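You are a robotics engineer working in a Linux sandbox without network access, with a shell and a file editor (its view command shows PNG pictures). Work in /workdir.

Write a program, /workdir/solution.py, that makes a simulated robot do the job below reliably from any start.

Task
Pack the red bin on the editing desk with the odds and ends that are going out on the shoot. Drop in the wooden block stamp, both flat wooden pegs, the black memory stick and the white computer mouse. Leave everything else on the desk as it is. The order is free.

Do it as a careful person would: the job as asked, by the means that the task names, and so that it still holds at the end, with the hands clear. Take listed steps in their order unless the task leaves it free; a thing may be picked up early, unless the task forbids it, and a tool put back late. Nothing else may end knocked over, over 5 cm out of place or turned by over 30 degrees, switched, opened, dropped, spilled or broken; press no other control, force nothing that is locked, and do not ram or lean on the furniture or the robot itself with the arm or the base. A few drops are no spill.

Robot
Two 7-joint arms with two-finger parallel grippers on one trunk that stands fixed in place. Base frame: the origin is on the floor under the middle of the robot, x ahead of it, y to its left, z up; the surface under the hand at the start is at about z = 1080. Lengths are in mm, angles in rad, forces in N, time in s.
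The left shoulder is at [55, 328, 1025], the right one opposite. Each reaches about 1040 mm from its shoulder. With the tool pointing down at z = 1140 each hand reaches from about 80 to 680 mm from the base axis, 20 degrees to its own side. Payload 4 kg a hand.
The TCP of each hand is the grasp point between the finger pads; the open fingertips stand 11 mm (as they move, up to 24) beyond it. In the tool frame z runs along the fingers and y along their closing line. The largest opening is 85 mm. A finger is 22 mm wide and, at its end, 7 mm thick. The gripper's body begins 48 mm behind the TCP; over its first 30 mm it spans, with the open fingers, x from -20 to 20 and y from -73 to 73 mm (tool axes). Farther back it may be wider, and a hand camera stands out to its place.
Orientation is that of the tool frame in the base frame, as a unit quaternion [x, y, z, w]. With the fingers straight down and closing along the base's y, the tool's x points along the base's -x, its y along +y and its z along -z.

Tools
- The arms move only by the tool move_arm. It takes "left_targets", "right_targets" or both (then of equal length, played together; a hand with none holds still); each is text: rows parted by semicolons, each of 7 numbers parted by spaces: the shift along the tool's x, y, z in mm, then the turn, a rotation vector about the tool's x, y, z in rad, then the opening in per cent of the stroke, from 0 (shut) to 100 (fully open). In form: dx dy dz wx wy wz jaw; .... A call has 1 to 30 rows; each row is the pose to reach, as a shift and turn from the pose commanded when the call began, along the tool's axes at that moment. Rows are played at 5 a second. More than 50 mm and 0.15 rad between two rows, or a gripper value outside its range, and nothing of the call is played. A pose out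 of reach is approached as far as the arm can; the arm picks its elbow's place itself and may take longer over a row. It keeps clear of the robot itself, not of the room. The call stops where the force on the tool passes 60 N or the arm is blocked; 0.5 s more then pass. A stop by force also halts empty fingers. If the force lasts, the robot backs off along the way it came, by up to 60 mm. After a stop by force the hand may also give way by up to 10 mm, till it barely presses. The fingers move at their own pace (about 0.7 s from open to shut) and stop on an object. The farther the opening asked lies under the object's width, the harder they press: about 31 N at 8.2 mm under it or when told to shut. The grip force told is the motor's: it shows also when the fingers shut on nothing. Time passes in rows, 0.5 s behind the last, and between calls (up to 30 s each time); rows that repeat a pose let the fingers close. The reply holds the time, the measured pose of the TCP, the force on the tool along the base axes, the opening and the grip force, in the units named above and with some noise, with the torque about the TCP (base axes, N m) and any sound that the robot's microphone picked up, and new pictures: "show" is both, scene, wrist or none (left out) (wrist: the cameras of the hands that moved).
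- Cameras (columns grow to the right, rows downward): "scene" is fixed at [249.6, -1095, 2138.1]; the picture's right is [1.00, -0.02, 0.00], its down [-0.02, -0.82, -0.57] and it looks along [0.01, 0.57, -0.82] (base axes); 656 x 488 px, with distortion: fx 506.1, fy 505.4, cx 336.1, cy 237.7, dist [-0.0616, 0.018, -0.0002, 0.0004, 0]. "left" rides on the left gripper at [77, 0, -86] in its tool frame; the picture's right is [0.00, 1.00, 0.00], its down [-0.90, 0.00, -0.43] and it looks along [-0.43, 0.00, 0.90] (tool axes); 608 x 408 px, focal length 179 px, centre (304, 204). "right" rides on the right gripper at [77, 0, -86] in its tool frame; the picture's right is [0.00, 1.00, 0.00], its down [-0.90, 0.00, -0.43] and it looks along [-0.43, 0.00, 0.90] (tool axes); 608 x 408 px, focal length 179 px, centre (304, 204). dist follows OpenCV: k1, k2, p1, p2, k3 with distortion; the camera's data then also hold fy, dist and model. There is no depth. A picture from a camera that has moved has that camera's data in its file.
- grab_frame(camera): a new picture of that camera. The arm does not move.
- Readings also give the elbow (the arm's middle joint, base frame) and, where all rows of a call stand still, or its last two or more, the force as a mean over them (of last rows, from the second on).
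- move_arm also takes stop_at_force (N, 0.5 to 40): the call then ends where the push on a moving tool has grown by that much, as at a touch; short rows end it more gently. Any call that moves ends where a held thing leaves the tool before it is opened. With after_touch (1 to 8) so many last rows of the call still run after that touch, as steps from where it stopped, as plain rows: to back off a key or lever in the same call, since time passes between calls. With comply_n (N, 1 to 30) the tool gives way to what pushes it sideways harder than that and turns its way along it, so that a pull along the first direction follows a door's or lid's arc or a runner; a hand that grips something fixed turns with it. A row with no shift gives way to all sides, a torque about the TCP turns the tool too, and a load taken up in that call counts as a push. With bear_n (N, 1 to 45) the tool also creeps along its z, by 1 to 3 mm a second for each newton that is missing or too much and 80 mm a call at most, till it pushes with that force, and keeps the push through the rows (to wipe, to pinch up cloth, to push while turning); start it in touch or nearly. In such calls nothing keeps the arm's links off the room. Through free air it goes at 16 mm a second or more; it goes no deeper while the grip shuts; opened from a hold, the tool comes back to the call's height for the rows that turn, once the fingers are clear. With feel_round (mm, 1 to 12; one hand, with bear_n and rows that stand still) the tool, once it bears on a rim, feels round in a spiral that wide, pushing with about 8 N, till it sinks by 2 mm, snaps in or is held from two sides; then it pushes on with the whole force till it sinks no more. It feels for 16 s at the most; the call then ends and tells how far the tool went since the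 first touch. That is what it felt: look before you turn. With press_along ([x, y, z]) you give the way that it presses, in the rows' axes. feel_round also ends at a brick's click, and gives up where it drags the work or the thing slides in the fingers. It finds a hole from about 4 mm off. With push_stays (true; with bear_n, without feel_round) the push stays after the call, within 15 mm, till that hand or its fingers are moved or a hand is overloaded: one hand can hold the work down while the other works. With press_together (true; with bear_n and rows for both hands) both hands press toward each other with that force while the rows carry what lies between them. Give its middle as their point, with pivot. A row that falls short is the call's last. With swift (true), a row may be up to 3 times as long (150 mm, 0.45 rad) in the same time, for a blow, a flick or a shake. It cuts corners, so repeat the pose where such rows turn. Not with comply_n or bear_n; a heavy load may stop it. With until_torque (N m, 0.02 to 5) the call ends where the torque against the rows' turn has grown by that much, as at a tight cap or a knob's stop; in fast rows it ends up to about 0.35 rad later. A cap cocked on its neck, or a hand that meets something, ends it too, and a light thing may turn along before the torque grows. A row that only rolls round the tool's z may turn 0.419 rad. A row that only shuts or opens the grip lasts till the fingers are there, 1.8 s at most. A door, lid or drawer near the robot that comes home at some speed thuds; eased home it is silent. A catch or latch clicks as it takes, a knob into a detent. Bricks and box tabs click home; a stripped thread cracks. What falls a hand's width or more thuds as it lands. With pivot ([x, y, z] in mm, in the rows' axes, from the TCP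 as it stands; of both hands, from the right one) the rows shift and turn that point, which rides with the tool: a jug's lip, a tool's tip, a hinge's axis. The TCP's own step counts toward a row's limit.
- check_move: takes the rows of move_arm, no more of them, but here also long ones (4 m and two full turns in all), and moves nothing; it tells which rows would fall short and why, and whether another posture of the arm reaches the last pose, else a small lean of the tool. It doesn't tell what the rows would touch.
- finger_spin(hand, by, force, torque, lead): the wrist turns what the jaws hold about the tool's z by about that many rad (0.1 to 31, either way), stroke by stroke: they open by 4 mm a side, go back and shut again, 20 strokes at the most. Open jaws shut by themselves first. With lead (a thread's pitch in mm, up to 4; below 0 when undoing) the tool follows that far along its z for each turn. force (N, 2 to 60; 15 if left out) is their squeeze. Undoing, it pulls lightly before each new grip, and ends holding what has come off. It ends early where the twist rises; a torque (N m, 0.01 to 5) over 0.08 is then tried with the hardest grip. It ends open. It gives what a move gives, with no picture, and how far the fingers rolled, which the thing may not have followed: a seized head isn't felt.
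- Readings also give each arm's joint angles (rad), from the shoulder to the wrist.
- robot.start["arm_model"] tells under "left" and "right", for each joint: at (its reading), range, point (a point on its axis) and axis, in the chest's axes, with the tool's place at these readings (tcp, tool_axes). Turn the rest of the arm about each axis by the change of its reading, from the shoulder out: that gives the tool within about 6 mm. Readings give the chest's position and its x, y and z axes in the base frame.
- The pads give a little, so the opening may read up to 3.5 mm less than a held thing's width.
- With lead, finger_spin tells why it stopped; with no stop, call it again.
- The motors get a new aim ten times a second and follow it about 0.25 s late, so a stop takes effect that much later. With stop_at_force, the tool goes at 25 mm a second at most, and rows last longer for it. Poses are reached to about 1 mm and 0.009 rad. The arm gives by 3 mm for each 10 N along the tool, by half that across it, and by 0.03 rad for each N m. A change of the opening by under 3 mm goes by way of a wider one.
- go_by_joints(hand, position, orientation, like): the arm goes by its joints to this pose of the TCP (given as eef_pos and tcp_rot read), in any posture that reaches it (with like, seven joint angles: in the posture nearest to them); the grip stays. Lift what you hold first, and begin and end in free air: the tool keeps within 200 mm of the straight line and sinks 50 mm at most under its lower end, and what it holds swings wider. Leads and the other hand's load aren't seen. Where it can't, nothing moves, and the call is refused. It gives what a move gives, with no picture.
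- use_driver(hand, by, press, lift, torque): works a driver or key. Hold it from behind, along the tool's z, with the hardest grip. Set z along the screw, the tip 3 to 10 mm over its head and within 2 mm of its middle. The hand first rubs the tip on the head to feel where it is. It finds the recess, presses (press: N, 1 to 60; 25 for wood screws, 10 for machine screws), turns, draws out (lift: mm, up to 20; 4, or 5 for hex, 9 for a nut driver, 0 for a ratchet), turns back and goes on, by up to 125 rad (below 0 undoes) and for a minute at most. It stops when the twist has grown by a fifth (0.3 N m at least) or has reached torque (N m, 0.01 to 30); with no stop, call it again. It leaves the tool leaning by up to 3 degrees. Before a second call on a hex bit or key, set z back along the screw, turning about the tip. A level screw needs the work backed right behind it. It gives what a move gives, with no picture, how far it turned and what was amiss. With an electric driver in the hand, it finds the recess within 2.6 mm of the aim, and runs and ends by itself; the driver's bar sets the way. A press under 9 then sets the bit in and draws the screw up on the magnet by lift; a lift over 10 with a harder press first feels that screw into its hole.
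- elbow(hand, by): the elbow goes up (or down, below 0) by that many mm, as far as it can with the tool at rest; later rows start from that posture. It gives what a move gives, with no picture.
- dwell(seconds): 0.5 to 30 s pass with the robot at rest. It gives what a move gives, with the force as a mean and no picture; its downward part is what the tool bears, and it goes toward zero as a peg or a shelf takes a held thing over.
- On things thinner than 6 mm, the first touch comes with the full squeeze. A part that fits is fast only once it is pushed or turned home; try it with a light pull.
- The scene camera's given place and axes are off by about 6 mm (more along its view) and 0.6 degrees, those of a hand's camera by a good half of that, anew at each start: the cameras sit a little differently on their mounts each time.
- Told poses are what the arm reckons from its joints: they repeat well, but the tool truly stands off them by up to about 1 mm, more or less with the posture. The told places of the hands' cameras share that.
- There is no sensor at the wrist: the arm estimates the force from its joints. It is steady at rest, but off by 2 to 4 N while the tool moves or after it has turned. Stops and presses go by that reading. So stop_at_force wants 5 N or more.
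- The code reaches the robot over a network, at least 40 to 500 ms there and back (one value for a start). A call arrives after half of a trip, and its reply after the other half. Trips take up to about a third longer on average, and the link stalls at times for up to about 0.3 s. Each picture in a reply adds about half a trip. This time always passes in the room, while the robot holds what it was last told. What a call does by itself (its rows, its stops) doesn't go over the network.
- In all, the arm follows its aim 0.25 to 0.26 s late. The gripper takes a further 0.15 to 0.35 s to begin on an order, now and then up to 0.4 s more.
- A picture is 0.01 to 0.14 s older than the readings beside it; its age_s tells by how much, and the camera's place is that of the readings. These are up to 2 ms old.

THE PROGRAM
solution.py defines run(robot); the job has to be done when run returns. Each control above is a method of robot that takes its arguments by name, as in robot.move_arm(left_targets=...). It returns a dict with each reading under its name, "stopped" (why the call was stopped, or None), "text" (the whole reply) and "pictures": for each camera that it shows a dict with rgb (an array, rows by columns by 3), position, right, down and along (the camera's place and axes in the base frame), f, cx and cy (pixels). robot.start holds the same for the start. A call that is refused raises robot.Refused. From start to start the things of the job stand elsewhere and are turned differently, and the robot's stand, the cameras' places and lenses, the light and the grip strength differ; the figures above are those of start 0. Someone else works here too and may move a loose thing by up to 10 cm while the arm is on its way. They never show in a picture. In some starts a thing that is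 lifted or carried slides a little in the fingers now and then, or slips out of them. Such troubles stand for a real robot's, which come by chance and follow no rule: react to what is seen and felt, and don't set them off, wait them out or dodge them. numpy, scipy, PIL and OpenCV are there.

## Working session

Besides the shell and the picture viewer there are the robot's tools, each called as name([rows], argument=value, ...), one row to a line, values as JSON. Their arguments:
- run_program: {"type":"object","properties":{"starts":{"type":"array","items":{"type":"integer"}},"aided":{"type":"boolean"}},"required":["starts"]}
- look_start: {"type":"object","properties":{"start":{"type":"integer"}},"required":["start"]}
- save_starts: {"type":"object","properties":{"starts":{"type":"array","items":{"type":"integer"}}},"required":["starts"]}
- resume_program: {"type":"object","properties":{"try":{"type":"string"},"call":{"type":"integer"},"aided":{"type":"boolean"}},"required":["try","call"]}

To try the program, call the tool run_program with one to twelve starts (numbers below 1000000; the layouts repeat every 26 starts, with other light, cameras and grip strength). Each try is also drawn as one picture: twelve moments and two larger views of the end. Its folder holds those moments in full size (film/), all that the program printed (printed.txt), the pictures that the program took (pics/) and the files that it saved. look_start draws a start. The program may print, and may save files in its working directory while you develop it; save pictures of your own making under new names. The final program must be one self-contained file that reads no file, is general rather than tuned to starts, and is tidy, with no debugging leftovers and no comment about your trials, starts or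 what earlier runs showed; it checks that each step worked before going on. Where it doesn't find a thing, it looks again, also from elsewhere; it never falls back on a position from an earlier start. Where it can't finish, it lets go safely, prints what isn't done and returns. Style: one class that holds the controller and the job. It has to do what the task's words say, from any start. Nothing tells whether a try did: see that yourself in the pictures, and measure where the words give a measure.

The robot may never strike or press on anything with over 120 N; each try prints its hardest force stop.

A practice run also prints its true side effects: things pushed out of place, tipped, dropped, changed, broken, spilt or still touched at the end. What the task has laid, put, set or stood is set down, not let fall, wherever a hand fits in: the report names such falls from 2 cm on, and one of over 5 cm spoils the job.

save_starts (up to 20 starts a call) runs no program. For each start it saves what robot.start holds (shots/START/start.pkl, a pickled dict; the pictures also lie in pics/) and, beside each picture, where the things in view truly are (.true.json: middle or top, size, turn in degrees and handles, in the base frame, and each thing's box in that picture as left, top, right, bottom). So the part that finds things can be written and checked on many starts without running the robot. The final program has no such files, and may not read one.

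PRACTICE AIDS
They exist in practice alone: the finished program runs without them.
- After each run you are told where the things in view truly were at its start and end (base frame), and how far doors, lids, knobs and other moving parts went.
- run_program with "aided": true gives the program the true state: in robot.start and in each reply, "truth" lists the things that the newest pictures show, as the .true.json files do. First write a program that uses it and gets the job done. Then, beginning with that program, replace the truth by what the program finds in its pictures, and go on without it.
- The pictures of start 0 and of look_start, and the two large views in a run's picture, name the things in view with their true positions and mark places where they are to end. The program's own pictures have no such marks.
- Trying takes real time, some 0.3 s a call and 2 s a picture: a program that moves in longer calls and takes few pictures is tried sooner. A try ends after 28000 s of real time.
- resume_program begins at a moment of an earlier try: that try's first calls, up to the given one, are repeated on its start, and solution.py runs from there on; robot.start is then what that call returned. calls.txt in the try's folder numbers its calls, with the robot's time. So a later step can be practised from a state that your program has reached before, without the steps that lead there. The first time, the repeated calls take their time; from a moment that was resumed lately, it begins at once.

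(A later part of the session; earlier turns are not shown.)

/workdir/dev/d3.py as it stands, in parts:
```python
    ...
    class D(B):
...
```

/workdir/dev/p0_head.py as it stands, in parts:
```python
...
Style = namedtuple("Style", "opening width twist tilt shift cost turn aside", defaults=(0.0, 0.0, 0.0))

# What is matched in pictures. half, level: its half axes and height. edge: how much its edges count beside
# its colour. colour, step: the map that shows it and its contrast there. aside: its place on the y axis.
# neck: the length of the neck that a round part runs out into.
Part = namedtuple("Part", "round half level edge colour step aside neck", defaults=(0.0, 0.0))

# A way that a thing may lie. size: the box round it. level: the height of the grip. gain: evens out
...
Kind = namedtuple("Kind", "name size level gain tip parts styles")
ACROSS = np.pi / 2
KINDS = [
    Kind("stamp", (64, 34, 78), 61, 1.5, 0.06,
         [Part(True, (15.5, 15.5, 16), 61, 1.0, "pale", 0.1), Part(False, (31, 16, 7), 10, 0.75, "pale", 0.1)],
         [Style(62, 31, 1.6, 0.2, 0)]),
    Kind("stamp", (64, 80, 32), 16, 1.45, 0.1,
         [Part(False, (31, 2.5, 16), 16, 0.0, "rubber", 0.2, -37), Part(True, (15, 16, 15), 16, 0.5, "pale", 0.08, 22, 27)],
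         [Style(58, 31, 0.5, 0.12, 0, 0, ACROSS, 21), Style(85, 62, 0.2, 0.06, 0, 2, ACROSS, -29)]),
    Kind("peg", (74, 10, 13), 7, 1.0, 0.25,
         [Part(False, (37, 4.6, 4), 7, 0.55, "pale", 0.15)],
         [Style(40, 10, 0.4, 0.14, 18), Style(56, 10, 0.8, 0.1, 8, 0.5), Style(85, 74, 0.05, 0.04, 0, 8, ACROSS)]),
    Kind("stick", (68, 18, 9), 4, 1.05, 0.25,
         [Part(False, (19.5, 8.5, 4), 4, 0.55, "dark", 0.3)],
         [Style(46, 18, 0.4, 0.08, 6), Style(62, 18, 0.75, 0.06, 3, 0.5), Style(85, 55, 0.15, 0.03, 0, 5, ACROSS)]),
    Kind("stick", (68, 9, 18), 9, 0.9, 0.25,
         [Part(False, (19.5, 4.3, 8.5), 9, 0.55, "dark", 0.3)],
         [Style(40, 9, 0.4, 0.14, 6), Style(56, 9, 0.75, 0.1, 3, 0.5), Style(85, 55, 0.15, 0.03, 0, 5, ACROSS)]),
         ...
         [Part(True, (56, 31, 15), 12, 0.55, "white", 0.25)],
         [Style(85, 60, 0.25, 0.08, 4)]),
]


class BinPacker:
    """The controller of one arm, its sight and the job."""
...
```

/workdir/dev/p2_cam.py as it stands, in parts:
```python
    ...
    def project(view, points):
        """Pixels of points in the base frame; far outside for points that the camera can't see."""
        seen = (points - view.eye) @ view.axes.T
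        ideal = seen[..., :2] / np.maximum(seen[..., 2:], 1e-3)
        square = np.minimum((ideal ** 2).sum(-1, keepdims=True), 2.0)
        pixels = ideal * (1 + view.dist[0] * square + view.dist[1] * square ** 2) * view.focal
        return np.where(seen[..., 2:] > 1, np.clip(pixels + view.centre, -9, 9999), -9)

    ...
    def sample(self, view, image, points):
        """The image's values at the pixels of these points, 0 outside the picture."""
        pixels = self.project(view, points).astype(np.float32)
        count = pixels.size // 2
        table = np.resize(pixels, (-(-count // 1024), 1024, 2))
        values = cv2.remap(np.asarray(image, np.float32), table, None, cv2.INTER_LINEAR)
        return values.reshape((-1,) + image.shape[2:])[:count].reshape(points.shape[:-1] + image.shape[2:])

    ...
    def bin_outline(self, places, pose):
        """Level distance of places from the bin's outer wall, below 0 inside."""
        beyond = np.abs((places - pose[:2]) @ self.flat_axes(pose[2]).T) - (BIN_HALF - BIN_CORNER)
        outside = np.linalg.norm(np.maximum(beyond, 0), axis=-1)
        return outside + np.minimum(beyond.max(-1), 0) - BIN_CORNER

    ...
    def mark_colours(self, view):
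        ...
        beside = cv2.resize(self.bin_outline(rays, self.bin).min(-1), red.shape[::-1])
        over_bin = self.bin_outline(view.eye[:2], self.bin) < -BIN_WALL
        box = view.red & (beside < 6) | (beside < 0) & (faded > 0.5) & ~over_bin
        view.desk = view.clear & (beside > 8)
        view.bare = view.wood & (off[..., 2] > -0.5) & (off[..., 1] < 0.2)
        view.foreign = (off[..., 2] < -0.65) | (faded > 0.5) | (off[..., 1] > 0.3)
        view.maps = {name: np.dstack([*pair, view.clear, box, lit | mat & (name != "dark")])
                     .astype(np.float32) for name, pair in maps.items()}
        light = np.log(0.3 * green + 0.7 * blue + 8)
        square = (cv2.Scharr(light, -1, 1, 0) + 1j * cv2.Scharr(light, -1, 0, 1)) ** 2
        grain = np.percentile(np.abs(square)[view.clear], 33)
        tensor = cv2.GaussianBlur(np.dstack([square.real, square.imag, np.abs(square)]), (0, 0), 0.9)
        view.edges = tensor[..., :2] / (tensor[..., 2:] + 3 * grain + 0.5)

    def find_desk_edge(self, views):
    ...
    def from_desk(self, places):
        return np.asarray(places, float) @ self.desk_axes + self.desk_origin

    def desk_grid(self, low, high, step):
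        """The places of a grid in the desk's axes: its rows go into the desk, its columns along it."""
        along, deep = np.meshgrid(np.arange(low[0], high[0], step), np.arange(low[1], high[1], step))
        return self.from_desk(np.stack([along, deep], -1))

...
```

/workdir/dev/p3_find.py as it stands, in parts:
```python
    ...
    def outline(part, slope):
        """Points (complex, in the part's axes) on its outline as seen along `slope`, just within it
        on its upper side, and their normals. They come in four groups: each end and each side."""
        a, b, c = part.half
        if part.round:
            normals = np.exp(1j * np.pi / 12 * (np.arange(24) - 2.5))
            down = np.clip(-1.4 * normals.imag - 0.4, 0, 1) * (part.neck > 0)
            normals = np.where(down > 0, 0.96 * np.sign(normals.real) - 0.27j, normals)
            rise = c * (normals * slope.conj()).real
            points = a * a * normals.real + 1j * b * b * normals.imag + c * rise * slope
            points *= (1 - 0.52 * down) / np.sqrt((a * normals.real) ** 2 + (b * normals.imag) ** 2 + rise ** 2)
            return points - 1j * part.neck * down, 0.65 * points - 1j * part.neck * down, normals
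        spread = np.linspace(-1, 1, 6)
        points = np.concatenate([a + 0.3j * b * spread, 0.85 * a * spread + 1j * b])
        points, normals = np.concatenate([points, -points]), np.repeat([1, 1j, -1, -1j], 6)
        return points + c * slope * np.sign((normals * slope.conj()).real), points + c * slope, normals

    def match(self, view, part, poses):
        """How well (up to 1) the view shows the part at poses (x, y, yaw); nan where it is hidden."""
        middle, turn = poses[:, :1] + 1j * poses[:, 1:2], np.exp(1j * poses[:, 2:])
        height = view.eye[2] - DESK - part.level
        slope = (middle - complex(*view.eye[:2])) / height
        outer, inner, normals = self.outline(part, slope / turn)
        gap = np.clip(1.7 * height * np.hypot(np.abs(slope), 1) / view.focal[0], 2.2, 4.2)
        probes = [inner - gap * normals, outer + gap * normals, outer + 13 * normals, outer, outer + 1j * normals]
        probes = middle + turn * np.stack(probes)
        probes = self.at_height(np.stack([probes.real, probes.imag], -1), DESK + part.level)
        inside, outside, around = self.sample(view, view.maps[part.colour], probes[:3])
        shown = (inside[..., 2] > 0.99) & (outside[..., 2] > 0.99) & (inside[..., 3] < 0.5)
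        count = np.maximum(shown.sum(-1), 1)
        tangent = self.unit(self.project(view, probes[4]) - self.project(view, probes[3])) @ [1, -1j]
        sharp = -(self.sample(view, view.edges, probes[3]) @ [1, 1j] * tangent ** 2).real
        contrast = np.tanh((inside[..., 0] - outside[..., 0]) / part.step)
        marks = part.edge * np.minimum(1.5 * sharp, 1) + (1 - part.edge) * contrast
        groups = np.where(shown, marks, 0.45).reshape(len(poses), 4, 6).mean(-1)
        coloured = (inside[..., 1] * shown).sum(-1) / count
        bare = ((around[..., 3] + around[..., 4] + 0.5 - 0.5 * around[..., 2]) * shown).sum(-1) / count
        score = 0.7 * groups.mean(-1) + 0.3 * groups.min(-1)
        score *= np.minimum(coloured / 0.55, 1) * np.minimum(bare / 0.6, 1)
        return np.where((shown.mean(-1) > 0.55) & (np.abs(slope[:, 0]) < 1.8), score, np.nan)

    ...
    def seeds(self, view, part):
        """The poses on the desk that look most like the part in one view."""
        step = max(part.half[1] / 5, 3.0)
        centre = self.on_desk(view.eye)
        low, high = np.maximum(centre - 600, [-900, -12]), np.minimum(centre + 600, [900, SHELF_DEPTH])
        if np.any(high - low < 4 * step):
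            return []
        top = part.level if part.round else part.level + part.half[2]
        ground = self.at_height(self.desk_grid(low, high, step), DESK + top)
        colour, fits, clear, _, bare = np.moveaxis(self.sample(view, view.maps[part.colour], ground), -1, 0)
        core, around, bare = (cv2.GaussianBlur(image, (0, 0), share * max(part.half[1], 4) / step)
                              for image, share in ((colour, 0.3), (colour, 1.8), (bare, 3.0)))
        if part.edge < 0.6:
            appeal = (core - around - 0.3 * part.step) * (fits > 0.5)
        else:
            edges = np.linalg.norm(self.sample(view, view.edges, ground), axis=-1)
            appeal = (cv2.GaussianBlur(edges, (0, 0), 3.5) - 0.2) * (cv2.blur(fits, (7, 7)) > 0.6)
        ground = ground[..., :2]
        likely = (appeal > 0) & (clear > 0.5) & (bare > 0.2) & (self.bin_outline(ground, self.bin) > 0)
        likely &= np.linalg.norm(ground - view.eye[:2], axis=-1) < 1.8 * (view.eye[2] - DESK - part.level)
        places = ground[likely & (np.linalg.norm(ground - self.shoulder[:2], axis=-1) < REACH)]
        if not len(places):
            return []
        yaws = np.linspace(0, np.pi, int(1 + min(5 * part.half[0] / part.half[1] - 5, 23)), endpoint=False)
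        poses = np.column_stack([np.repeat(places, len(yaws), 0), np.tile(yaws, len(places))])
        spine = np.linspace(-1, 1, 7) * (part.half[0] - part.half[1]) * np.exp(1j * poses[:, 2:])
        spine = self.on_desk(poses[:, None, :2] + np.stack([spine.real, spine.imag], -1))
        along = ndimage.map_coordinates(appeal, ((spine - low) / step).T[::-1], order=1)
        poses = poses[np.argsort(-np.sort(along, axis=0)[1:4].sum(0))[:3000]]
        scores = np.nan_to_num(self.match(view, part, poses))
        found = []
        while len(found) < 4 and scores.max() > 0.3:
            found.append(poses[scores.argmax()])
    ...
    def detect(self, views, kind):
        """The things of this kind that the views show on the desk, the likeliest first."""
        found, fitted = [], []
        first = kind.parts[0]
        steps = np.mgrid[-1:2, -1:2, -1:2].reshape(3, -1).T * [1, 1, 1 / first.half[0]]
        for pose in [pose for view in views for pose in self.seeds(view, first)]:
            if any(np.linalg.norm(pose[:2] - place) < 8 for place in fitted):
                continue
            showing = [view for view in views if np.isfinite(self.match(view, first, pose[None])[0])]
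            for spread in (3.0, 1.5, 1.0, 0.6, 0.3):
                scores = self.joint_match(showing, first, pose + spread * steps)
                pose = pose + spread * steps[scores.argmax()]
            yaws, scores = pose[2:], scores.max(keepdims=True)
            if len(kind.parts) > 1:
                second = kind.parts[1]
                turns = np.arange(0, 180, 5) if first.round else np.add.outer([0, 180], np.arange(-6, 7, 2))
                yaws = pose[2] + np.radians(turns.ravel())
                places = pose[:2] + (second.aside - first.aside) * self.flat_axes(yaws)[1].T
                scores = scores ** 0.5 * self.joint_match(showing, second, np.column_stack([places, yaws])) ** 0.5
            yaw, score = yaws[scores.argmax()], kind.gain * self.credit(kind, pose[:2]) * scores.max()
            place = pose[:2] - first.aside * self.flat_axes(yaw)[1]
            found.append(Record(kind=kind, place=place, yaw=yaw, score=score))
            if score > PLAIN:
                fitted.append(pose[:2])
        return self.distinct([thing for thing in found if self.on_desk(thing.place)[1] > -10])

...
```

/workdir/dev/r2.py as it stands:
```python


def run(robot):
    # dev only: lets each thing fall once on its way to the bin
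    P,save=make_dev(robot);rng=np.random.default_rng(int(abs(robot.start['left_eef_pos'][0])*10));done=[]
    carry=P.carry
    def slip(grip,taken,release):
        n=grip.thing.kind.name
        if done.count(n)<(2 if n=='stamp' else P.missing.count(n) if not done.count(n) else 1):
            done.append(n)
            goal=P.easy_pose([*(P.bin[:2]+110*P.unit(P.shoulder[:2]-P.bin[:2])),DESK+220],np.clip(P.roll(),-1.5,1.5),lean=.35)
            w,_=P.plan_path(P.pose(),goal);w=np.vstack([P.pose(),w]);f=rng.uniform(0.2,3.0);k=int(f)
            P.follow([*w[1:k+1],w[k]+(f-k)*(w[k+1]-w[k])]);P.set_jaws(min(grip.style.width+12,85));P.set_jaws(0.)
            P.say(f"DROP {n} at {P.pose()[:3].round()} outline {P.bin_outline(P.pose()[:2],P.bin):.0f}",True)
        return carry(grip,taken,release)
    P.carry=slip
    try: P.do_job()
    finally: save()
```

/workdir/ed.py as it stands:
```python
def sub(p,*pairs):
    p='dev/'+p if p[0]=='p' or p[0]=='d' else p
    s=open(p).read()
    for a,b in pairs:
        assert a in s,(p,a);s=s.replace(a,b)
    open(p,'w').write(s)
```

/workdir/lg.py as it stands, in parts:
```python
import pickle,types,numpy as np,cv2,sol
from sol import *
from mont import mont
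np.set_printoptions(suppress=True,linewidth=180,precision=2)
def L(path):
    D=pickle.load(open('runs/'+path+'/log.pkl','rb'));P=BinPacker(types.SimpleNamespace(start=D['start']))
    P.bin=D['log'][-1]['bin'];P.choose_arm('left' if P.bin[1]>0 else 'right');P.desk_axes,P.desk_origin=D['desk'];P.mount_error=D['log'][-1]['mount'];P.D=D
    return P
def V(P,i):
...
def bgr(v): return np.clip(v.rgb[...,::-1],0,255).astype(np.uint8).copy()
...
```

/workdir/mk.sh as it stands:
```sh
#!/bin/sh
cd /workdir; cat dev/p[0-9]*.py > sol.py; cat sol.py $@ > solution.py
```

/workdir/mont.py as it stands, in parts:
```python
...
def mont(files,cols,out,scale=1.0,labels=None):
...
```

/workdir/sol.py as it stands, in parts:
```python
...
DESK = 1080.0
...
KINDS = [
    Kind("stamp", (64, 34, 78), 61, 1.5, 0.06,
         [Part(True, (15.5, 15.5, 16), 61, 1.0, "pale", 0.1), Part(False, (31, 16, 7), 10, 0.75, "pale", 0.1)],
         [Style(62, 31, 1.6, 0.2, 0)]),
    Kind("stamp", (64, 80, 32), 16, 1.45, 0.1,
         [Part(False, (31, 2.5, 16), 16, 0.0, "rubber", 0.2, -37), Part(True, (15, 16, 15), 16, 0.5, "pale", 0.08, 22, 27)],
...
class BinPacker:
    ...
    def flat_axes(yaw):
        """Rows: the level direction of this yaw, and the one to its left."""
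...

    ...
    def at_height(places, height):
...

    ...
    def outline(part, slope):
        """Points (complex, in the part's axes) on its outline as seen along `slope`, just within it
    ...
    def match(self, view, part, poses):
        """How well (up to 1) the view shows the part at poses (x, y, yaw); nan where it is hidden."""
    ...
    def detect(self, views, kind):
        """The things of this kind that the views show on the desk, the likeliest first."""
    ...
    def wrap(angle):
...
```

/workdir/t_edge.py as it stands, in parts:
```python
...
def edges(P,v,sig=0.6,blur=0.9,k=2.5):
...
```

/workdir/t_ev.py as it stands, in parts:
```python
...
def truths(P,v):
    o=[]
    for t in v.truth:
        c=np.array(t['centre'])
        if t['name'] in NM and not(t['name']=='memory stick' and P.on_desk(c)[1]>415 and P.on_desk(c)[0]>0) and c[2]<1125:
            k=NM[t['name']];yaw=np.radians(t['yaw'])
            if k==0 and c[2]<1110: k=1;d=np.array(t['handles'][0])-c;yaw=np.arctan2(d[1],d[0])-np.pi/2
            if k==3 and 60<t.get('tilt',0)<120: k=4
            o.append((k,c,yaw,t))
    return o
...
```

View /workdir/v/a.png

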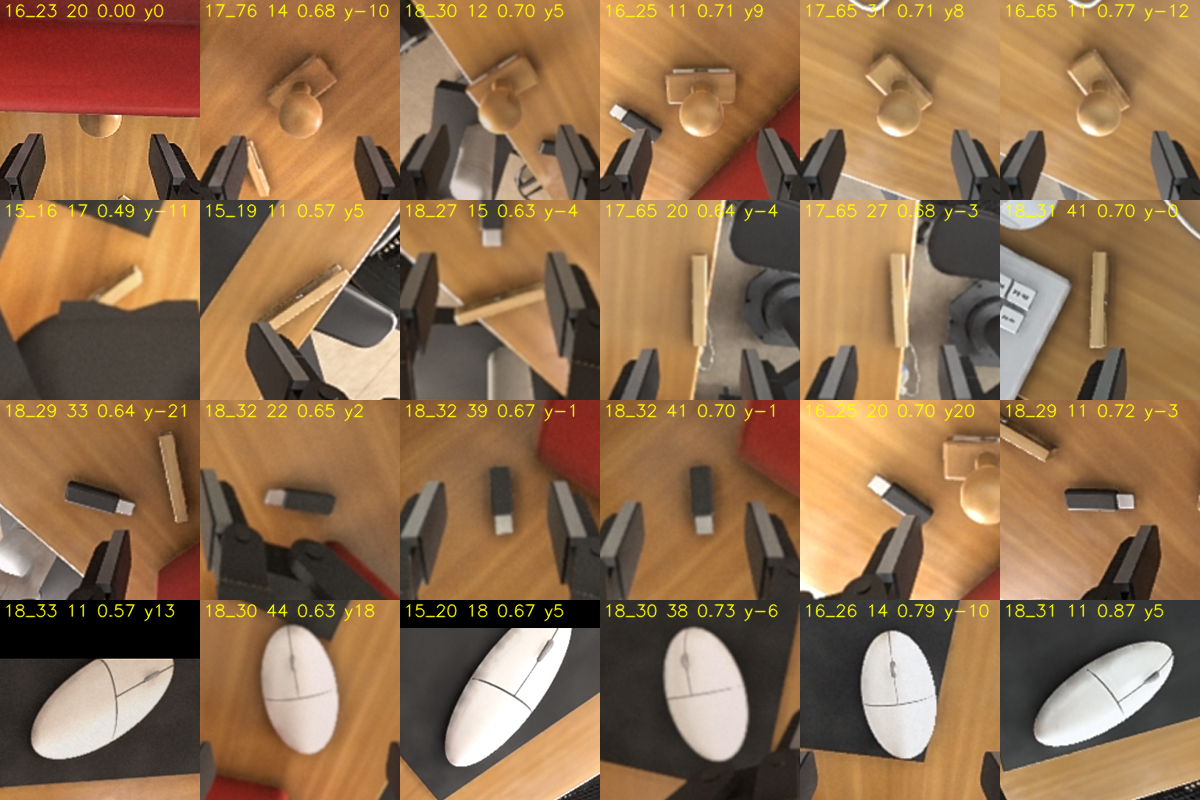

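```bash
cd /workdir && export OMP_NUM_THREADS=1 && python - <<'E'
from ed import sub
sub('p3_find.py',("[1, 1, 1 / first.half[0]]","[1, 1, 1 / (first.half[0] - 0.7 * first.half[1])]"),
("for spread in (3.0, 1.5, 1.0, 0.6, 0.3):","for spread in (3.0, 3.0, 2.0, 1.5, 1.0, 0.6, 0.3):"),
("self.sample(view, view.edges, probes[3])","self.sample(view, view.edges[part.colour], probes[3])"),
("self.sample(view, view.edges, ground)","self.sample(view, view.edges[part.colour], ground)"))
sub('p2_cam.py',("""        light = np.log(0.3 * green + 0.7 * blue + 8)
        square = (cv2.Scharr(light, -1, 1, 0) + 1j * cv2.Scharr(light, -1, 0, 1)) ** 2
        grain = np.percentile(np.abs(square)[view.clear], 33)
        tensor = cv2.GaussianBlur(np.dstack([square.real, square.imag, np.abs(square)]), (0, 0), 0.9)
        view.edges = tensor[..., :2] / (tensor[..., 2:] + 3 * grain + 0.5)
""","""        view.edges = dict.fromkeys(maps, self.edge_map(view, 0.3 * green + 0.7 * blue))
        view.edges["dark"] = self.edge_map(view, red)

    @staticmethod
    def edge_map(view, channel):
        \"\"\"For each pixel, a vector at twice the angle of the gradient, near 1 long at a clear edge.\"\"\"
        light = np.log(channel + 8)
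        square = (cv2.Scharr(light, -1, 1, 0) + 1j * cv2.Scharr(light, -1, 0, 1)) ** 2
        grain = np.percentile(np.abs(square)[view.clear], 33)
        tensor = cv2.GaussianBlur(np.dstack([square.real, square.imag, np.abs(square)]), (0, 0), 0.9)
        return tensor[..., :2] / (tensor[..., 2:] + 3 * grain + 0.5)
"""))
E
./mk.sh dev/d3.py dev/r2.py; time python t_ev.py 0,1,2,3,4,5 014 015 016 017 018 2>&1 | cut -c1-460
```

```text
0 116 pct 5/20/50 [0.   0.44 0.81] close [0.   0.7  0.72 0.73 0.75 0.8 ] err90 [ 2.86  3.91 13.64] close max [ 2.63  4.22 12.13]
  worst [('148', 10, 0.88, 329, 0.0), ('148', 13, 0.87, 329, 0.0), ('148', 16, 0.87, 329, 0.0), ('1516', 9, 0.85, 335, 0.0), ('1518', 0, 0.79, 360, 0.0)]
  false 15 [(0.78, '1829', 13, 'on1'), (0.74, '1832', 21, 'on1'), (0.74, '1833', 41, 'on1'), (0.69, '1829', 22, 'on1'), (0.63, '1833', 31, 'on1')]
  false 10 [(0.6, '1515', 9, [-190, -7]), (0.56, '148', 5, [279, 100]), (0.55, '148', 4, [196, 82]), (0.55, '148', 27, [313, 37]), (0.52, '1520', 8, [-434, 197]), (0.52, '1765', 14, [-229, 32]), (0.52, '1776', 3, [257, 6]), (0.5, '1765', 5, [259, 103]), (0.5, '1832', 9, [-181, -6]), (0.5, '1833', 8, [-508, -7])]
1 50 pct 5/20/50 [0. 0. 0.] close [0. 0. 0. 0. 0. 0.] err90 [7.93 3.25 8.33] close max [10.1   4.18 21.27]
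  worst [('1829', 21, 0.83, 327, 0.0), ('1829', 22, 0.14, 307, 0.0), ('1829', 24, 0.82, 328, 0.0), ('1829', 26, 0.83, 327, 0.0), ('1829', 27, 0.34, 307, 0.0)]
  false 2 [(0.63, '1829', 29, 'on1'), (0.54, '1829', 39, 'on1')]
  false 2 [(0.57, '1830', 31, [-193, 353]), (0.52, '1520', 4, [247, 488])]
2 222 pct 5/20/50 [0.53 0.78 0.93] close [0.49 0.57 0.63 0.64 0.68 0.7 ] err90 [2.86 2.5  3.88] close max [ 5.96  4.8  11.33]
  worst [('1665', 0, 0.86, 365, 0.0), ('1713', 0, 0.85, 382, 0.0), ('1713', 7, 0.74, 345, 0.0), ('1765', 0, 0.83, 372, 0.0), ('1827', 0, 0.66, 379, 0.0)]
  false 140 [(0.82, '1829', 17, 'on1'), (0.77, '1517', 5, 'on0'), (0.77, '1829', 19, 'on1'), (0.77, '1833', 42, 'on1'), (0.75, '1829', 13, 'on1')]
  false 70 [(0.65, '1833', 38, [-462, 454]), (0.62, '1623', 22, [133, -5]), (0.61, '1623', 10, [136, -3]), (0.61, '1831', 28, [-179, 9]), (0.6, '1832', 33, [-366, 5]), (0.58, '1519', 6, [-165, 7]), (0.57, '1830', 18, [-219, 8]), (0.56, '1414', 6, [-177, 8]), (0.56, '1518', 6, [-169, 9]), (0.56, '1520', 6, [-192, 5]), (0.56, '1832', 29, [-484, 448]), (0.56, '1833', 0, [-180, 12]), (0.55, '1516', 13, [-170, 2]), (0.55, '1520', 6, [-44, 445])]
3 166 pct 5/20/50 [0.74 0.9  0.94] close [0.68 0.7  0.8  0.83 0.84 0.89] err90 [8.52 3.01 3.46] close max [ 9.69  8.4  21.59]
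  worst [('1622', 8, 0.55, 340, 0.52), ('1830', 23, 0.83, 301, 0.58), ('1625', 8, 0.66, 340, 0.63), ('1831', 0, 0.62, 368, 0.65), ('1832', 22, 0.71, 213, 0.68)]
  false 1 [(0.57, '1830', 2, 'on5')]
  false 13 [(0.58, '1833', 13, [157, 458]), (0.57, '1626', 4, [300, 126]), (0.55, '1622', 11, [-147, -9]), (0.54, '1517', 0, [180, 460]), (0.54, '1622', 4, [290, 125]), (0.53, '1765', 24, [622, 212]), (0.52, '148', 4, [155, 70]), (0.52, '1515', 5, [-258, -9]), (0.52, '1518', 6, [-185, -8]), (0.51, '1517', 5, [-222, -10]), (0.51, '1623', 4, [297, 126]), (0.5, '1412', 5, [-251, -3]), (0.5, '1833', 36, [-152, -9])]
  false 220 [(0.81, '1713', 8, 'on3'), (0.79, '1517', 9, 'on2'), (0.78, '1412', 9, 'on3'), (0.78, '1665', 8, 'on3'), (0.78, '1765', 8, 'on3')]
  false 2 [(0.51, '1414', 5, [-249, -8]), (0.5, '1622', 11, [-145, -8])]
5 116 pct 5/20/50 [0.75 0.94 0.95] close [0.71 0.73 0.78 0.87 0.88 0.92] err90 [2.97 2.71 3.12] close max [4.36 5.24 6.  ]
  worst [('1519', 4, 0.71, 341, 0.7), ('1520', 18, 0.57, 187, 0.71), ('1515', 2, 0.4, 333, 0.73), ('1831', 13, 0.85, 300, 0.73), ('1623', 4, 0.59, 337, 0.73)]
  false 3 [(0.6, '1412', 4, 'on5'), (0.51, '1832', 14, 'on5'), (0.5, '1414', 4, 'on5')]
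  false 11 [(0.59, '1830', 16, [-618, 142]), (0.56, '1833', 19, [-626, 141]), (0.55, '1831', 30, [-643, 135]), (0.53, '1665', 6, [-281, 434]), (0.53, '1827', 9, [-617, 138]), (0.53, '1829', 25, [-585, 62]), (0.52, '1622', 6, [-346, 436]), (0.52, '1626', 7, [-294, 451]), (0.51, '1414', 17, [-646, 131]), (0.51, '1626', 20, [-634, 145]), (0.5, '1831', 29, [-645, 146])]
real	2m18.695s
user	4m25.636s
sys	0m1.335s
```

```bash
cd /workdir && export OMP_NUM_THREADS=1; python - <<'E'
from t_ev import *
ims=[];lab=[]
for path,i,d,k in [('018_start33',13,(157,458),3),('015_start17',0,(180,460),3),('016_start26',4,(300,126),3),('017_start65',24,(622,212),3),('018_start33',38,(-462,454),2),('018_start30',16,(-618,142),5),('018_start29',33,None,3),('016_start25',20,None,3),('018_start30',31,(-193,353),1),('014_start8',5,(279,100),0),('016_start23',22,(133,-5),2),('018_start32',33,(-366,5),2)]:
    P=L(path);v=V(P,i)
    c=np.array([*P.from_desk(d),DESK+4]) if d else [t[1] for t in truths(P,v) if t[0]==3][0]
    F=[f for f in P.detect([v],KINDS[k]) if np.linalg.norm(f.place-c[:2])<20][0]
    px=P.project(v,c);r=70*v.focal[0]/((c-v.eye)@v.axes[2]);S=200;M=np.array([[S/2/r,0,S/2-px[0]*S/2/r],[0,S/2/r,S/2-px[1]*S/2/r]])
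    im=cv2.warpAffine(bgr(v),M,(S,S),flags=cv2.INTER_CUBIC)
    box=F.place+np.array([[1,1],[1,-1],[-1,-1],[-1,1]])*np.array(F.kind.size[:2])/2@P.flat_axes(F.yaw)
    q=P.project(v,P.at_height(box,DESK+F.kind.level))@M[:,:2].T+M[:,2];cv2.polylines(im,[q.astype(np.int32)],True,(0,255,0),1)
    ims.append(im);lab.append(f"{path[1:3]}_{path[9:]} {i} k{k} {F.score:.2f}")
    if k==3: print(path,i,P.sample(v,v.tone,np.array([[*F.place,DESK+8]])),P.wood_tone,[ (t['centre'],t['yaw']) for t in v.truth if np.linalg.norm(t['centre'][:2]-F.place)<30],np.degrees(F.yaw))
mont(ims,6,'v/a.png',labels=lab)
E
```

```text
018_start33 13 [[0.24 0.22 4.39]] [0.45 0.66 5.73] [] 63.18890346070425
015_start17 0 [[0.17 0.01 4.82]] [0.3  0.49 5.76] [] 117.15455737693982
016_start26 4 [[0.03 0.01 5.36]] [0.34 0.52 5.99] [] 118.84594570204929
017_start65 24 [[-0.06 -0.06  4.03]] [0.31 0.51 6.09] [] 38.822545233883886
018_start29 33 [[0.06 0.03 5.28]] [0.37 0.51 5.79] [([214.0, 562.0, 1084.0], -10.0)] 166.9711267240351
016_start25 20 [[0.06 0.05 5.36]] [0.3  0.5  6.28] [([273.0, 604.0, 1084.0], 131.0)] 152.59432596060483
```

View /workdir/v/a.png

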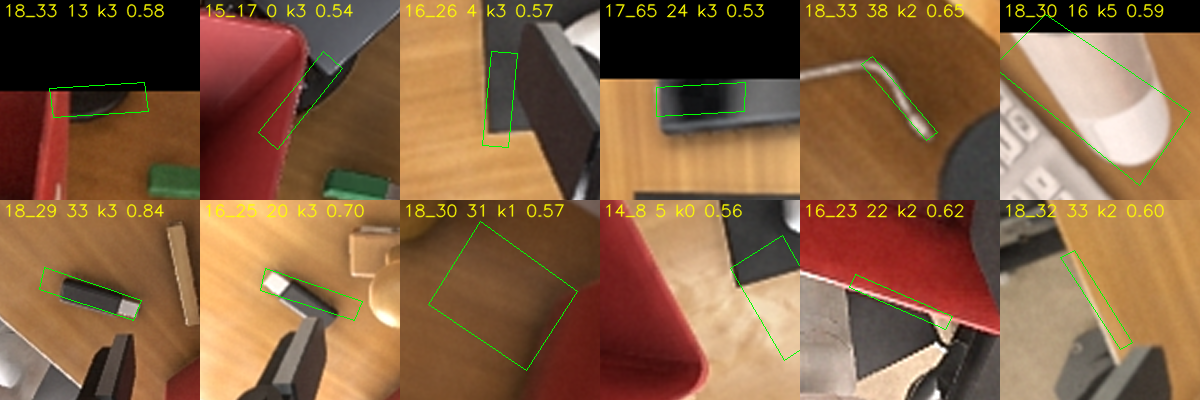

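```bash
cd /workdir && export OMP_NUM_THREADS=1 && python - <<'E'
from ed import sub
sub('p0_head.py',("""         [Style(85, 60, 0.25, 0.08, 4)]),
""","""         [Style(85, 60, 0.25, 0.08, 4)]),
    Kind("stamp", (34, 92, 64), 48, 1.35, 0.06,
         [Part(False, (15, 3, 2), 61, 0.0, "rubber", 0.2, -25), Part(True, (15, 16, 15), 15, 0.5, "pale", 0.08, 21, 27)],
         [Style(62, 32, 0.35, 0.1, 0, 0, ACROSS, -25)]),
"""))
sub('t_ev.py',("np.arctan2(d[1],d[0])-np.pi/2\n","np.arctan2(d[1],d[0])-np.pi/2;k=6 if c[2]>1099 else 1\n"))
E
./mk.sh dev/d3.py dev/r2.py; cat > t_st.py <<'E'
# all stamp kinds on the views that show a fallen stamp
from t_ev import *
for path in sys.argv[1:]:
    P=L(path)
    for i,l in enumerate(P.D['log']):
        if l['camera']=='scene' or len(l['load']): continue
        v=V(P,i);T=[t for t in truths(P,v) if t[0] in(1,6) and P.bin_outline(t[1][:2],P.bin)>0]
        if not T: continue
        k,c,yaw,_=T[0];d=(v.eye[:2]-c[:2])@P.flat_axes(yaw).T/(v.eye[2]-DESK)
        if np.linalg.norm(d)>.85: continue
        s=''
        for n in (0,1,6):
            F=[f for f in P.detect([v],KINDS[n]) if np.linalg.norm(f.place-c[:2])<60]
            s+=f" | k{n} "+(f"{F[0].score:.2f} e{((F[0].place-c[:2])@P.flat_axes(yaw).T).round()} y{np.degrees(P.wrap(F[0].yaw-yaw)):.0f}" if F else '-')
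        print(path[1:3]+path[9:],i,'true',k,d,s)
E
python t_st.py 018_start29 018_start33 018_start32 018_start31
```

```text
1829 12 true 1 [-0.2  -0.77]  | k0 0.32 e[-11. -20.] y122 | k1 1.18 e[-2. -3.] y1 | k6 0.00 e[ -6. -47.] y33
1829 13 true 1 [ 0.16 -0.18]  | k0 0.78 e[6. 9.] y110 | k1 1.29 e[ 0. -0.] y4 | k6 -
1829 15 true 1 [-0.2  -0.78]  | k0 0.33 e[-12. -20.] y132 | k1 1.22 e[-1. -4.] y1 | k6 0.00 e[ -5. -47.] y32
1829 17 true 1 [0.22 0.09]  | k0 0.23 e[12. 20.] y127 | k1 1.31 e[0. 2.] y4 | k6 1.15 e[ 1. -1.] y4
1829 18 true 1 [-0.24 -0.76]  | k0 0.27 e[-13. -19.] y119 | k1 1.07 e[-4. -3.] y1 | k6 0.00 e[ -8. -46.] y29
1829 19 true 1 [0.03 0.08]  | k0 0.32 e[-15. -10.] y60 | k1 1.25 e[0. 2.] y-0 | k6 0.88 e[-8. -3.] y-2
1829 20 true 1 [ 0.01 -0.29]  | k0 - | k1 1.26 e[0. 1.] y-1 | k6 -
1829 21 true 6 [ 0.42 -0.67]  | k0 0.50 e[ 29. -20.] y57 | k1 0.47 e[ 24. -16.] y-68 | k6 0.13 e[ 1. -6.] y13
1829 22 true 6 [-0.05 -0.12]  | k0 0.69 e[-4. 10.] y92 | k1 0.46 e[-29. -11.] y40 | k6 0.00 e[-14. -20.] y61
1829 24 true 6 [ 0.42 -0.66]  | k0 0.49 e[ 29. -20.] y57 | k1 0.46 e[ 37. -21.] y-30 | k6 0.00 e[ 7. -5.] y-6
1829 26 true 6 [ 0.42 -0.67]  | k0 - | k1 0.48 e[ 35. -20.] y-28 | k6 0.00 e[ 9. -6.] y-7
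1829 27 true 6 [ 0.12 -0.3 ]  | k0 0.27 e[5. 3.] y70 | k1 0.21 e[-27. -19.] y94 | k6 0.53 e[ 2. -4.] y3
1829 28 true 6 [0.21 0.1 ]  | k0 0.29 e[ 9. 20.] y39 | k1 0.73 e[-5.  2.] y-10 | k6 0.49 e[ 5. -1.] y3
1829 29 true 6 [0.08 0.51]  | k0 0.30 e[ 3. 37.] y57 | k1 0.63 e[  2. -14.] y13 | k6 0.87 e[-3.  3.] y13
1829 32 true 6 [ 0.42 -0.67]  | k0 0.44 e[ 29. -20.] y59 | k1 0.45 e[ 23. -14.] y-62 | k6 0.00 e[ 8. -5.] y-6
1829 33 true 6 [-0.09 -0.08]  | k0 - | k1 - | k6 0.54 e[  9. -53.] y-160
1829 35 true 6 [ 0.42 -0.67]  | k0 0.44 e[ 28. -20.] y57 | k1 0.47 e[ 36. -19.] y-26 | k6 0.00 e[ 8. -5.] y-7
1829 38 true 6 [ 0.42 -0.67]  | k0 0.52 e[ 28. -21.] y58 | k1 0.48 e[ 23. -14.] y-63 | k6 0.00 e[ 7. -5.] y-4
1829 39 true 6 [-0.18 -0.61]  | k0 - | k1 0.54 e[-22. -22.] y74 | k6 0.55 e[-4. -5.] y8
1829 40 true 6 [-0.02 -0.64]  | k0 - | k1 0.39 e[ 52. -30.] y-94 | k6 0.42 e[-2. -5.] y8
1829 42 true 6 [ 0.42 -0.67]  | k0 0.47 e[ 29. -20.] y56 | k1 0.48 e[ 23. -14.] y-65 | k6 0.00 e[ 7. -5.] y-6
1829 43 true 6 [ 0.08 -0.41]  | k0 0.21 e[ 3. -4.] y49 | k1 0.25 e[ 44. -31.] y-96 | k6 0.09 e[ 1. -4.] y2
1829 44 true 6 [-0.02  0.1 ]  | k0 0.43 e[-2. 19.] y53 | k1 0.49 e[5. 4.] y21 | k6 1.14 e[-2.  0.] y8
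1829 45 true 6 [0.05 0.18]  | k0 0.36 e[ 2. 23.] y45 | k1 0.53 e[-10.   1.] y-4 | k6 1.07 e[-0.  2.] y6
1829 46 true 6 [0.05 0.17]  | k0 0.42 e[ 1. 22.] y47 | k1 0.63 e[-8.  1.] y-8 | k6 1.12 e[1. 2.] y4
1829 47 true 6 [ 0.09 -0.56]  | k0 - | k1 0.40 e[ 50. -27.] y-92 | k6 0.00 e[-4. -5.] y15
1829 48 true 6 [-0.02  0.17]  | k0 0.33 e[-4. 22.] y117 | k1 0.47 e[-9.  3.] y1 | k6 1.07 e[-0.  2.] y5
1829 49 true 6 [0.38 0.27]  | k0 0.29 e[18. 30.] y-157 | k1 0.24 e[-16.  -1.] y0 | k6 0.79 e[-2.  1.] y17
1829 50 true 6 [-0.16  0.48]  | k0 0.22 e[-8. 33.] y123 | k1 0.41 e[ -9. -11.] y4 | k6 0.86 e[-5.  3.] y13
1829 51 true 6 [-0.38  0.17]  | k0 0.40 e[-19.  21.] y-35 | k1 0.68 e[1. 5.] y6 | k6 0.34 e[-15.  -1.] y-7
1833 31 true 6 [ 0.02 -0.23]  | k0 0.63 e[3. 3.] y-92 | k1 0.23 e[ 51. -30.] y-100 | k6 0.15 e[ 37. -39.] y-97
1833 37 true 6 [ 0.16 -0.14]  | k0 0.55 e[6. 5.] y-101 | k1 - | k6 0.07 e[ 18. -17.] y-51
1833 38 true 6 [ 0.03 -0.05]  | k0 0.43 e[12.  6.] y-104 | k1 - | k6 0.00 e[ 17. -12.] y-40
1833 39 true 6 [-0.07 -0.15]  | k0 0.40 e[-3.  4.] y-138 | k1 - | k6 0.27 e[ 32. -43.] y-112
1833 40 true 6 [-0.06 -0.23]  | k0 0.37 e[-2.  3.] y41 | k1 0.37 e[11. 14.] y8 | k6 0.30 e[ 36. -39.] y-99
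1833 41 true 6 [ 0.18 -0.06]  | k0 0.74 e[12. 11.] y-41 | k1 - | k6 0.59 e[ 6. -2.] y2
1832 21 true 1 [ 0.11 -0.1 ]  | k0 0.74 e[ 5. 12.] y-77 | k1 1.19 e[-0. -1.] y1 | k6 -
1832 22 true 1 [0.19 0.41]  | k0 0.14 e[10. 38.] y-127 | k1 - | k6 -
1832 25 true 1 [0.58 0.57]  | k0 0.14 e[30. 46.] y-51 | k1 - | k6 -
1832 29 true 1 [0.32 0.44]  | k0 - | k1 - | k6 -
1832 30 true 1 [0.26 0.27]  | k0 0.59 e[13. 28.] y-143 | k1 1.08 e[0. 1.] y2 | k6 0.98 e[-1.  3.] y1
1832 31 true 1 [0.02 0.17]  | k0 0.50 e[-18.   4.] y-138 | k1 1.12 e[0. 1.] y2 | k6 0.58 e[8. 1.] y5
1832 33 true 1 [ 0.32 -0.23]  | k0 0.56 e[16.  4.] y70 | k1 1.15 e[-0. -1.] y6 | k6 0.00 e[ 21. -18.] y7
1832 34 true 1 [ 0.   -0.27]  | k0 0.46 e[-1.  1.] y90 | k1 1.33 e[-1.  0.] y-0 | k6 0.46 e[ -5. -16.] y-11
1831 19 true 1 [ 0.14 -0.46]  | k0 0.34 e[ 5. -3.] y90 | k1 1.22 e[-1. -3.] y5 | k6 -
1831 26 true 1 [-0.05  0.4 ]  | k0 0.41 e[-4. 38.] y125 | k1 0.99 e[0. 3.] y6 | k6 0.00 e[-25. -37.] y174
1831 28 true 1 [-0.33  0.35]  | k0 0.44 e[-14.  34.] y-42 | k1 - | k6 -
1831 29 true 1 [-0.62  0.04]  | k0 - | k1 - | k6 -
1831 30 true 1 [-0.29 -0.09]  | k0 0.40 e[-12.  11.] y-86 | k1 1.34 e[ 0. -1.] y-0 | k6 0.63 e[  2. -13.] y-8
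1831 31 true 1 [ 0.04 -0.26]  | k0 - | k1 1.34 e[ 2. -1.] y-0 | k6 0.41 e[ -0. -17.] y-13
```

```bash
cd /workdir && export OMP_NUM_THREADS=1 && python - <<'E'
from t_ev import *
ims=[];lab=[]
for path,I in [('018_start29',(22,27,28,33,43,44)),('018_start33',(31,37,38,39,40,41))]:
  P=L(path)
  for i in I:
    v=V(P,i);k,c,yaw,_=[t for t in truths(P,v) if t[0]==6][0];s=[]
    px=P.project(v,c);r=70*v.focal[0]/((c-v.eye)@v.axes[2]);S=200;M=np.array([[S/2/r,0,S/2-px[0]*S/2/r],[0,S/2/r,S/2-px[1]*S/2/r]])
    im=cv2.warpAffine(bgr(v),M,(S,S),flags=cv2.INTER_CUBIC)
    for pt in KINDS[6].parts:
        g=np.mgrid[-4:4.1:1,-4:4.1:1,-8:8.1:4].reshape(3,-1).T*[1,1,np.pi/180]+[*(c[:2]+pt.aside*P.flat_axes(yaw)[1]),yaw]
        m=np.nan_to_num(P.match(v,pt,g));s.append(f"{m.max():.2f}");b=g[m.argmax()];mid=b[0]+1j*b[1];turn=np.exp(1j*b[2])
        o=mid+turn*P.outline(pt,np.array((mid-complex(*v.eye[:2]))/(v.eye[2]-DESK-pt.level)/turn))[0]
        for q in P.project(v,np.column_stack([o.real,o.imag,0*o.real+DESK+pt.level]))@M[:,:2].T+M[:,2]: cv2.circle(im,tuple(int(a) for a in q),1,(0,255,0),-1)
    ims.append(im);lab.append(f"{i} "+' '.join(s))
mont(ims,6,'v/a.png',labels=lab)
E
```

```text
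(no output)
```

View /workdir/v/a.png

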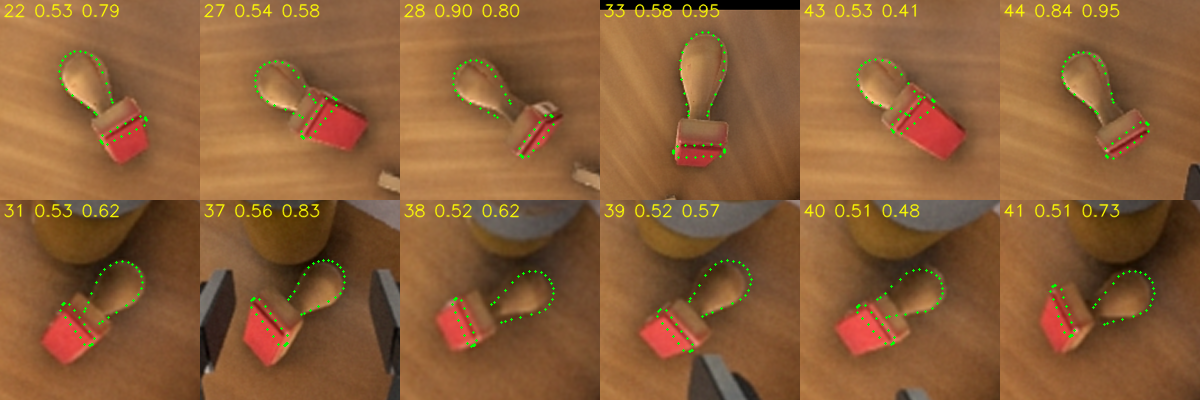

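```bash
cd /workdir && export OMP_NUM_THREADS=1 && python - <<'E'
from ed import sub
sub('p0_head.py',
("""# What is matched in pictures. half, level: its half axes and height. edge: how much its edges count beside
# its colour. colour, step: the map that shows it and its contrast there. aside: its place on the y axis.
# neck: the length of the neck that a round part runs out into.
Part = namedtuple("Part", "round half level edge colour step aside neck", defaults=(0.0, 0.0))
""","""# What is matched in pictures. half: its half axes. level: the height of a round part's middle or a box's top.
# edge: how much its edges count beside its colour. colour, step: the map that shows it and its contrast there.
# aside: its place on the y axis. neck: the length of the neck that it runs out into. rake: its lean toward y.
Part = namedtuple("Part", "round half level edge colour step aside neck rake", defaults=(0.0, 0.0, 0.0))
"""),
("Part(False, (31, 16, 7), 10,","Part(False, (31, 16, 7), 17,"),
("Part(False, (31, 2.5, 16), 16,","Part(False, (31, 2.5, 16), 32,"),
("Part(False, (37, 4.6, 4), 7,","Part(False, (37, 4.6, 4), 11,"),
("Part(False, (19.5, 8.5, 4), 4,","Part(False, (19.5, 8.5, 4), 8,"),
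("Part(False, (19.5, 4.3, 8.5), 9,","Part(False, (19.5, 4.3, 8.5), 17.5,"),
("""[Part(False, (15, 3, 2), 61, 0.0, "rubber", 0.2, -25), Part(True, (15, 16, 15), 15, 0.5, "pale", 0.08, 21, 27)]""",
"""[Part(False, (15, 2.5, 29), 63, 0.0, "rubber", 0.2, -25, rake=0.33), KNOB]"""),
("""Part(True, (15, 16, 15), 16, 0.5, "pale", 0.08, 22, 27)]""","KNOB]"),
("ACROSS = np.pi / 2\n","""ACROSS = np.pi / 2
KNOB = Part(True, (15, 16, 15), 16, 0.5, "pale", 0.08, 22, 27)
"""))
sub('p3_find.py',
("        return points + c * slope * np.sign((normals * slope.conj()).real), points + c * slope, normals\n",
"""        foot = -2 * c * (slope + 1j * part.rake)
        return points + foot * ((normals * foot.conj()).real > 0), points + 0 * foot, normals
"""),
("""        top = part.level if part.round else part.level + part.half[2]
        ground = self.at_height(self.desk_grid(low, high, step), DESK + top)
""","""        ground = self.at_height(self.desk_grid(low, high, step), DESK + part.level)
"""),
("""        yaws = np.linspace(0, np.pi, int(1 + min(5 * part.half[0] / part.half[1] - 5, 23)), endpoint=False)
""","""        count = int(1 + min(5 * part.half[0] / part.half[1] - 5, 23))
        yaws = np.arange(2 * count if part.rake else count) * np.pi / count
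"""))
E
./mk.sh dev/d3.py dev/r2.py; python t_st.py 018_start29 018_start33 018_start32 018_start31 | awk '{print}' | sed 's/| k0 \([0-9.-]*\)[^|]*/| k0 \1 /' | grep -v "0.42 -0.6"
```

```text
1829 12 true 1 [-0.2  -0.77]  | k0 0.32 | k1 1.11 e[-1. -4.] y0 | k6 -
1829 13 true 1 [ 0.16 -0.18]  | k0 0.76 | k1 1.26 e[1. 0.] y4 | k6 0.46 e[ -2. -15.] y-1
1829 15 true 1 [-0.2  -0.78]  | k0 0.33 | k1 1.16 e[-2. -5.] y1 | k6 -
1829 17 true 1 [0.22 0.09]  | k0 0.35 | k1 1.11 e[-3.  3.] y9 | k6 1.23 e[ 1. -1.] y3
1829 18 true 1 [-0.24 -0.76]  | k0 0.27 | k1 1.04 e[-3. -4.] y1 | k6 -
1829 19 true 1 [0.03 0.08]  | k0 0.31 | k1 1.15 e[-1.  3.] y2 | k6 1.04 e[-6. -3.] y-6
1829 20 true 1 [ 0.01 -0.29]  | k0 - | k1 1.20 e[-0.  2.] y0 | k6 -
1829 22 true 6 [-0.05 -0.12]  | k0 0.67 | k1 - | k6 0.96 e[-4.  0.] y11
1829 27 true 6 [ 0.12 -0.3 ]  | k0 0.27 | k1 0.21 e[-27. -17.] y88 | k6 0.00 e[-29. -41.] y95
1829 28 true 6 [0.21 0.1 ]  | k0 0.23 | k1 0.71 e[-6.  2.] y-10 | k6 0.41 e[ 6. -2.] y-1
1829 29 true 6 [0.08 0.51]  | k0 0.31 | k1 0.32 e[-13. -14.] y-8 | k6 0.78 e[-3.  3.] y12
1829 33 true 6 [-0.09 -0.08]  | k0 - | k1 - | k6 0.99 e[-4. -1.] y9
1829 39 true 6 [-0.18 -0.61]  | k0 - | k1 0.55 e[-31. -19.] y19 | k6 0.59 e[ 31. -47.] y-113
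1829 40 true 6 [-0.02 -0.64]  | k0 - | k1 0.40 e[ 50. -30.] y-92 | k6 0.53 e[ 36. -35.] y-92
1829 43 true 6 [ 0.08 -0.41]  | k0 0.23 | k1 0.15 e[ 48. -18.] y-96 | k6 0.00 e[-32. -40.] y92
1829 44 true 6 [-0.02  0.1 ]  | k0 0.35 | k1 0.07 e[10.  4.] y16 | k6 0.63 e[-5.  2.] y15
1829 45 true 6 [0.05 0.18]  | k0 0.36 | k1 - | k6 0.98 e[1. 2.] y3
1829 46 true 6 [0.05 0.17]  | k0 0.41 | k1 0.54 e[-11.   2.] y-8 | k6 1.05 e[-0.  2.] y7
1829 47 true 6 [ 0.09 -0.56]  | k0 - | k1 0.36 e[ 47. -31.] y-100 | k6 0.24 e[-30. -44.] y104
1829 48 true 6 [-0.02  0.17]  | k0 0.27 | k1 - | k6 0.99 e[-3.  2.] y12
1829 49 true 6 [0.38 0.27]  | k0 0.28 | k1 - | k6 0.75 e[1. 1.] y10
1829 50 true 6 [-0.16  0.48]  | k0 0.25 | k1 0.62 e[-6. -7.] y-4 | k6 0.80 e[-4.  3.] y12
1829 51 true 6 [-0.38  0.17]  | k0 0.40 | k1 - | k6 0.49 e[-14.  -1.] y-10
1833 31 true 6 [ 0.02 -0.23]  | k0 0.65 | k1 0.21 e[ 51. -29.] y-103 | k6 0.35 e[-30. -45.] y101
1833 37 true 6 [ 0.16 -0.14]  | k0 0.47 | k1 0.54 e[-37. -25.] y69 | k6 0.93 e[ 2. -0.] y3
1833 38 true 6 [ 0.03 -0.05]  | k0 0.45 | k1 - | k6 0.91 e[ 4. -0.] y-5
1833 39 true 6 [-0.07 -0.15]  | k0 0.31 | k1 - | k6 0.75 e[ 2. -3.] y-3
1833 40 true 6 [-0.06 -0.23]  | k0 0.32 | k1 0.22 e[-35. -46.] y126 | k6 0.71 e[ 6. -3.] y-11
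1833 41 true 6 [ 0.18 -0.06]  | k0 0.69 | k1 0.40 e[1. 7.] y-15 | k6 1.02 e[ 6. -0.] y-0
1832 21 true 1 [ 0.11 -0.1 ]  | k0 0.70 | k1 1.12 e[-0. -1.] y1 | k6 0.91 e[ -2. -13.] y-8
1832 22 true 1 [0.19 0.41]  | k0 0.21 | k1 - | k6 0.22 e[-1. 12.] y2
1832 25 true 1 [0.58 0.57]  | k0 0.12 | k1 - | k6 -
1832 29 true 1 [0.32 0.44]  | k0 - | k1 - | k6 -
1832 30 true 1 [0.26 0.27]  | k0 0.60 | k1 1.01 e[-0.  2.] y3 | k6 0.99 e[-0.  3.] y0
1832 31 true 1 [0.02 0.17]  | k0 0.51 | k1 0.83 e[-4.  1.] y-6 | k6 0.76 e[7. 1.] y6
1832 33 true 1 [ 0.32 -0.23]  | k0 0.55 | k1 1.14 e[ 1. -1.] y6 | k6 0.02 e[  3. -17.] y1
1832 34 true 1 [ 0.   -0.27]  | k0 0.48 | k1 1.21 e[-1.  2.] y-0 | k6 0.49 e[ -5. -16.] y-9
1831 19 true 1 [ 0.14 -0.46]  | k0 0.31 | k1 1.23 e[ 0. -3.] y4 | k6 -
1831 26 true 1 [-0.05  0.4 ]  | k0 0.40 | k1 0.50 e[4. 4.] y7 | k6 0.00 e[-24. -37.] y174
1831 28 true 1 [-0.33  0.35]  | k0 0.43 | k1 - | k6 -
1831 29 true 1 [-0.62  0.04]  | k0 - | k1 - | k6 -
1831 30 true 1 [-0.29 -0.09]  | k0 0.45 | k1 1.34 e[ 1. -1.] y-3 | k6 0.78 e[  2. -13.] y-5
1831 31 true 1 [ 0.04 -0.26]  | k0 - | k1 1.17 e[ 1. -0.] y1 | k6 0.19 e[ -1. -17.] y-6
```

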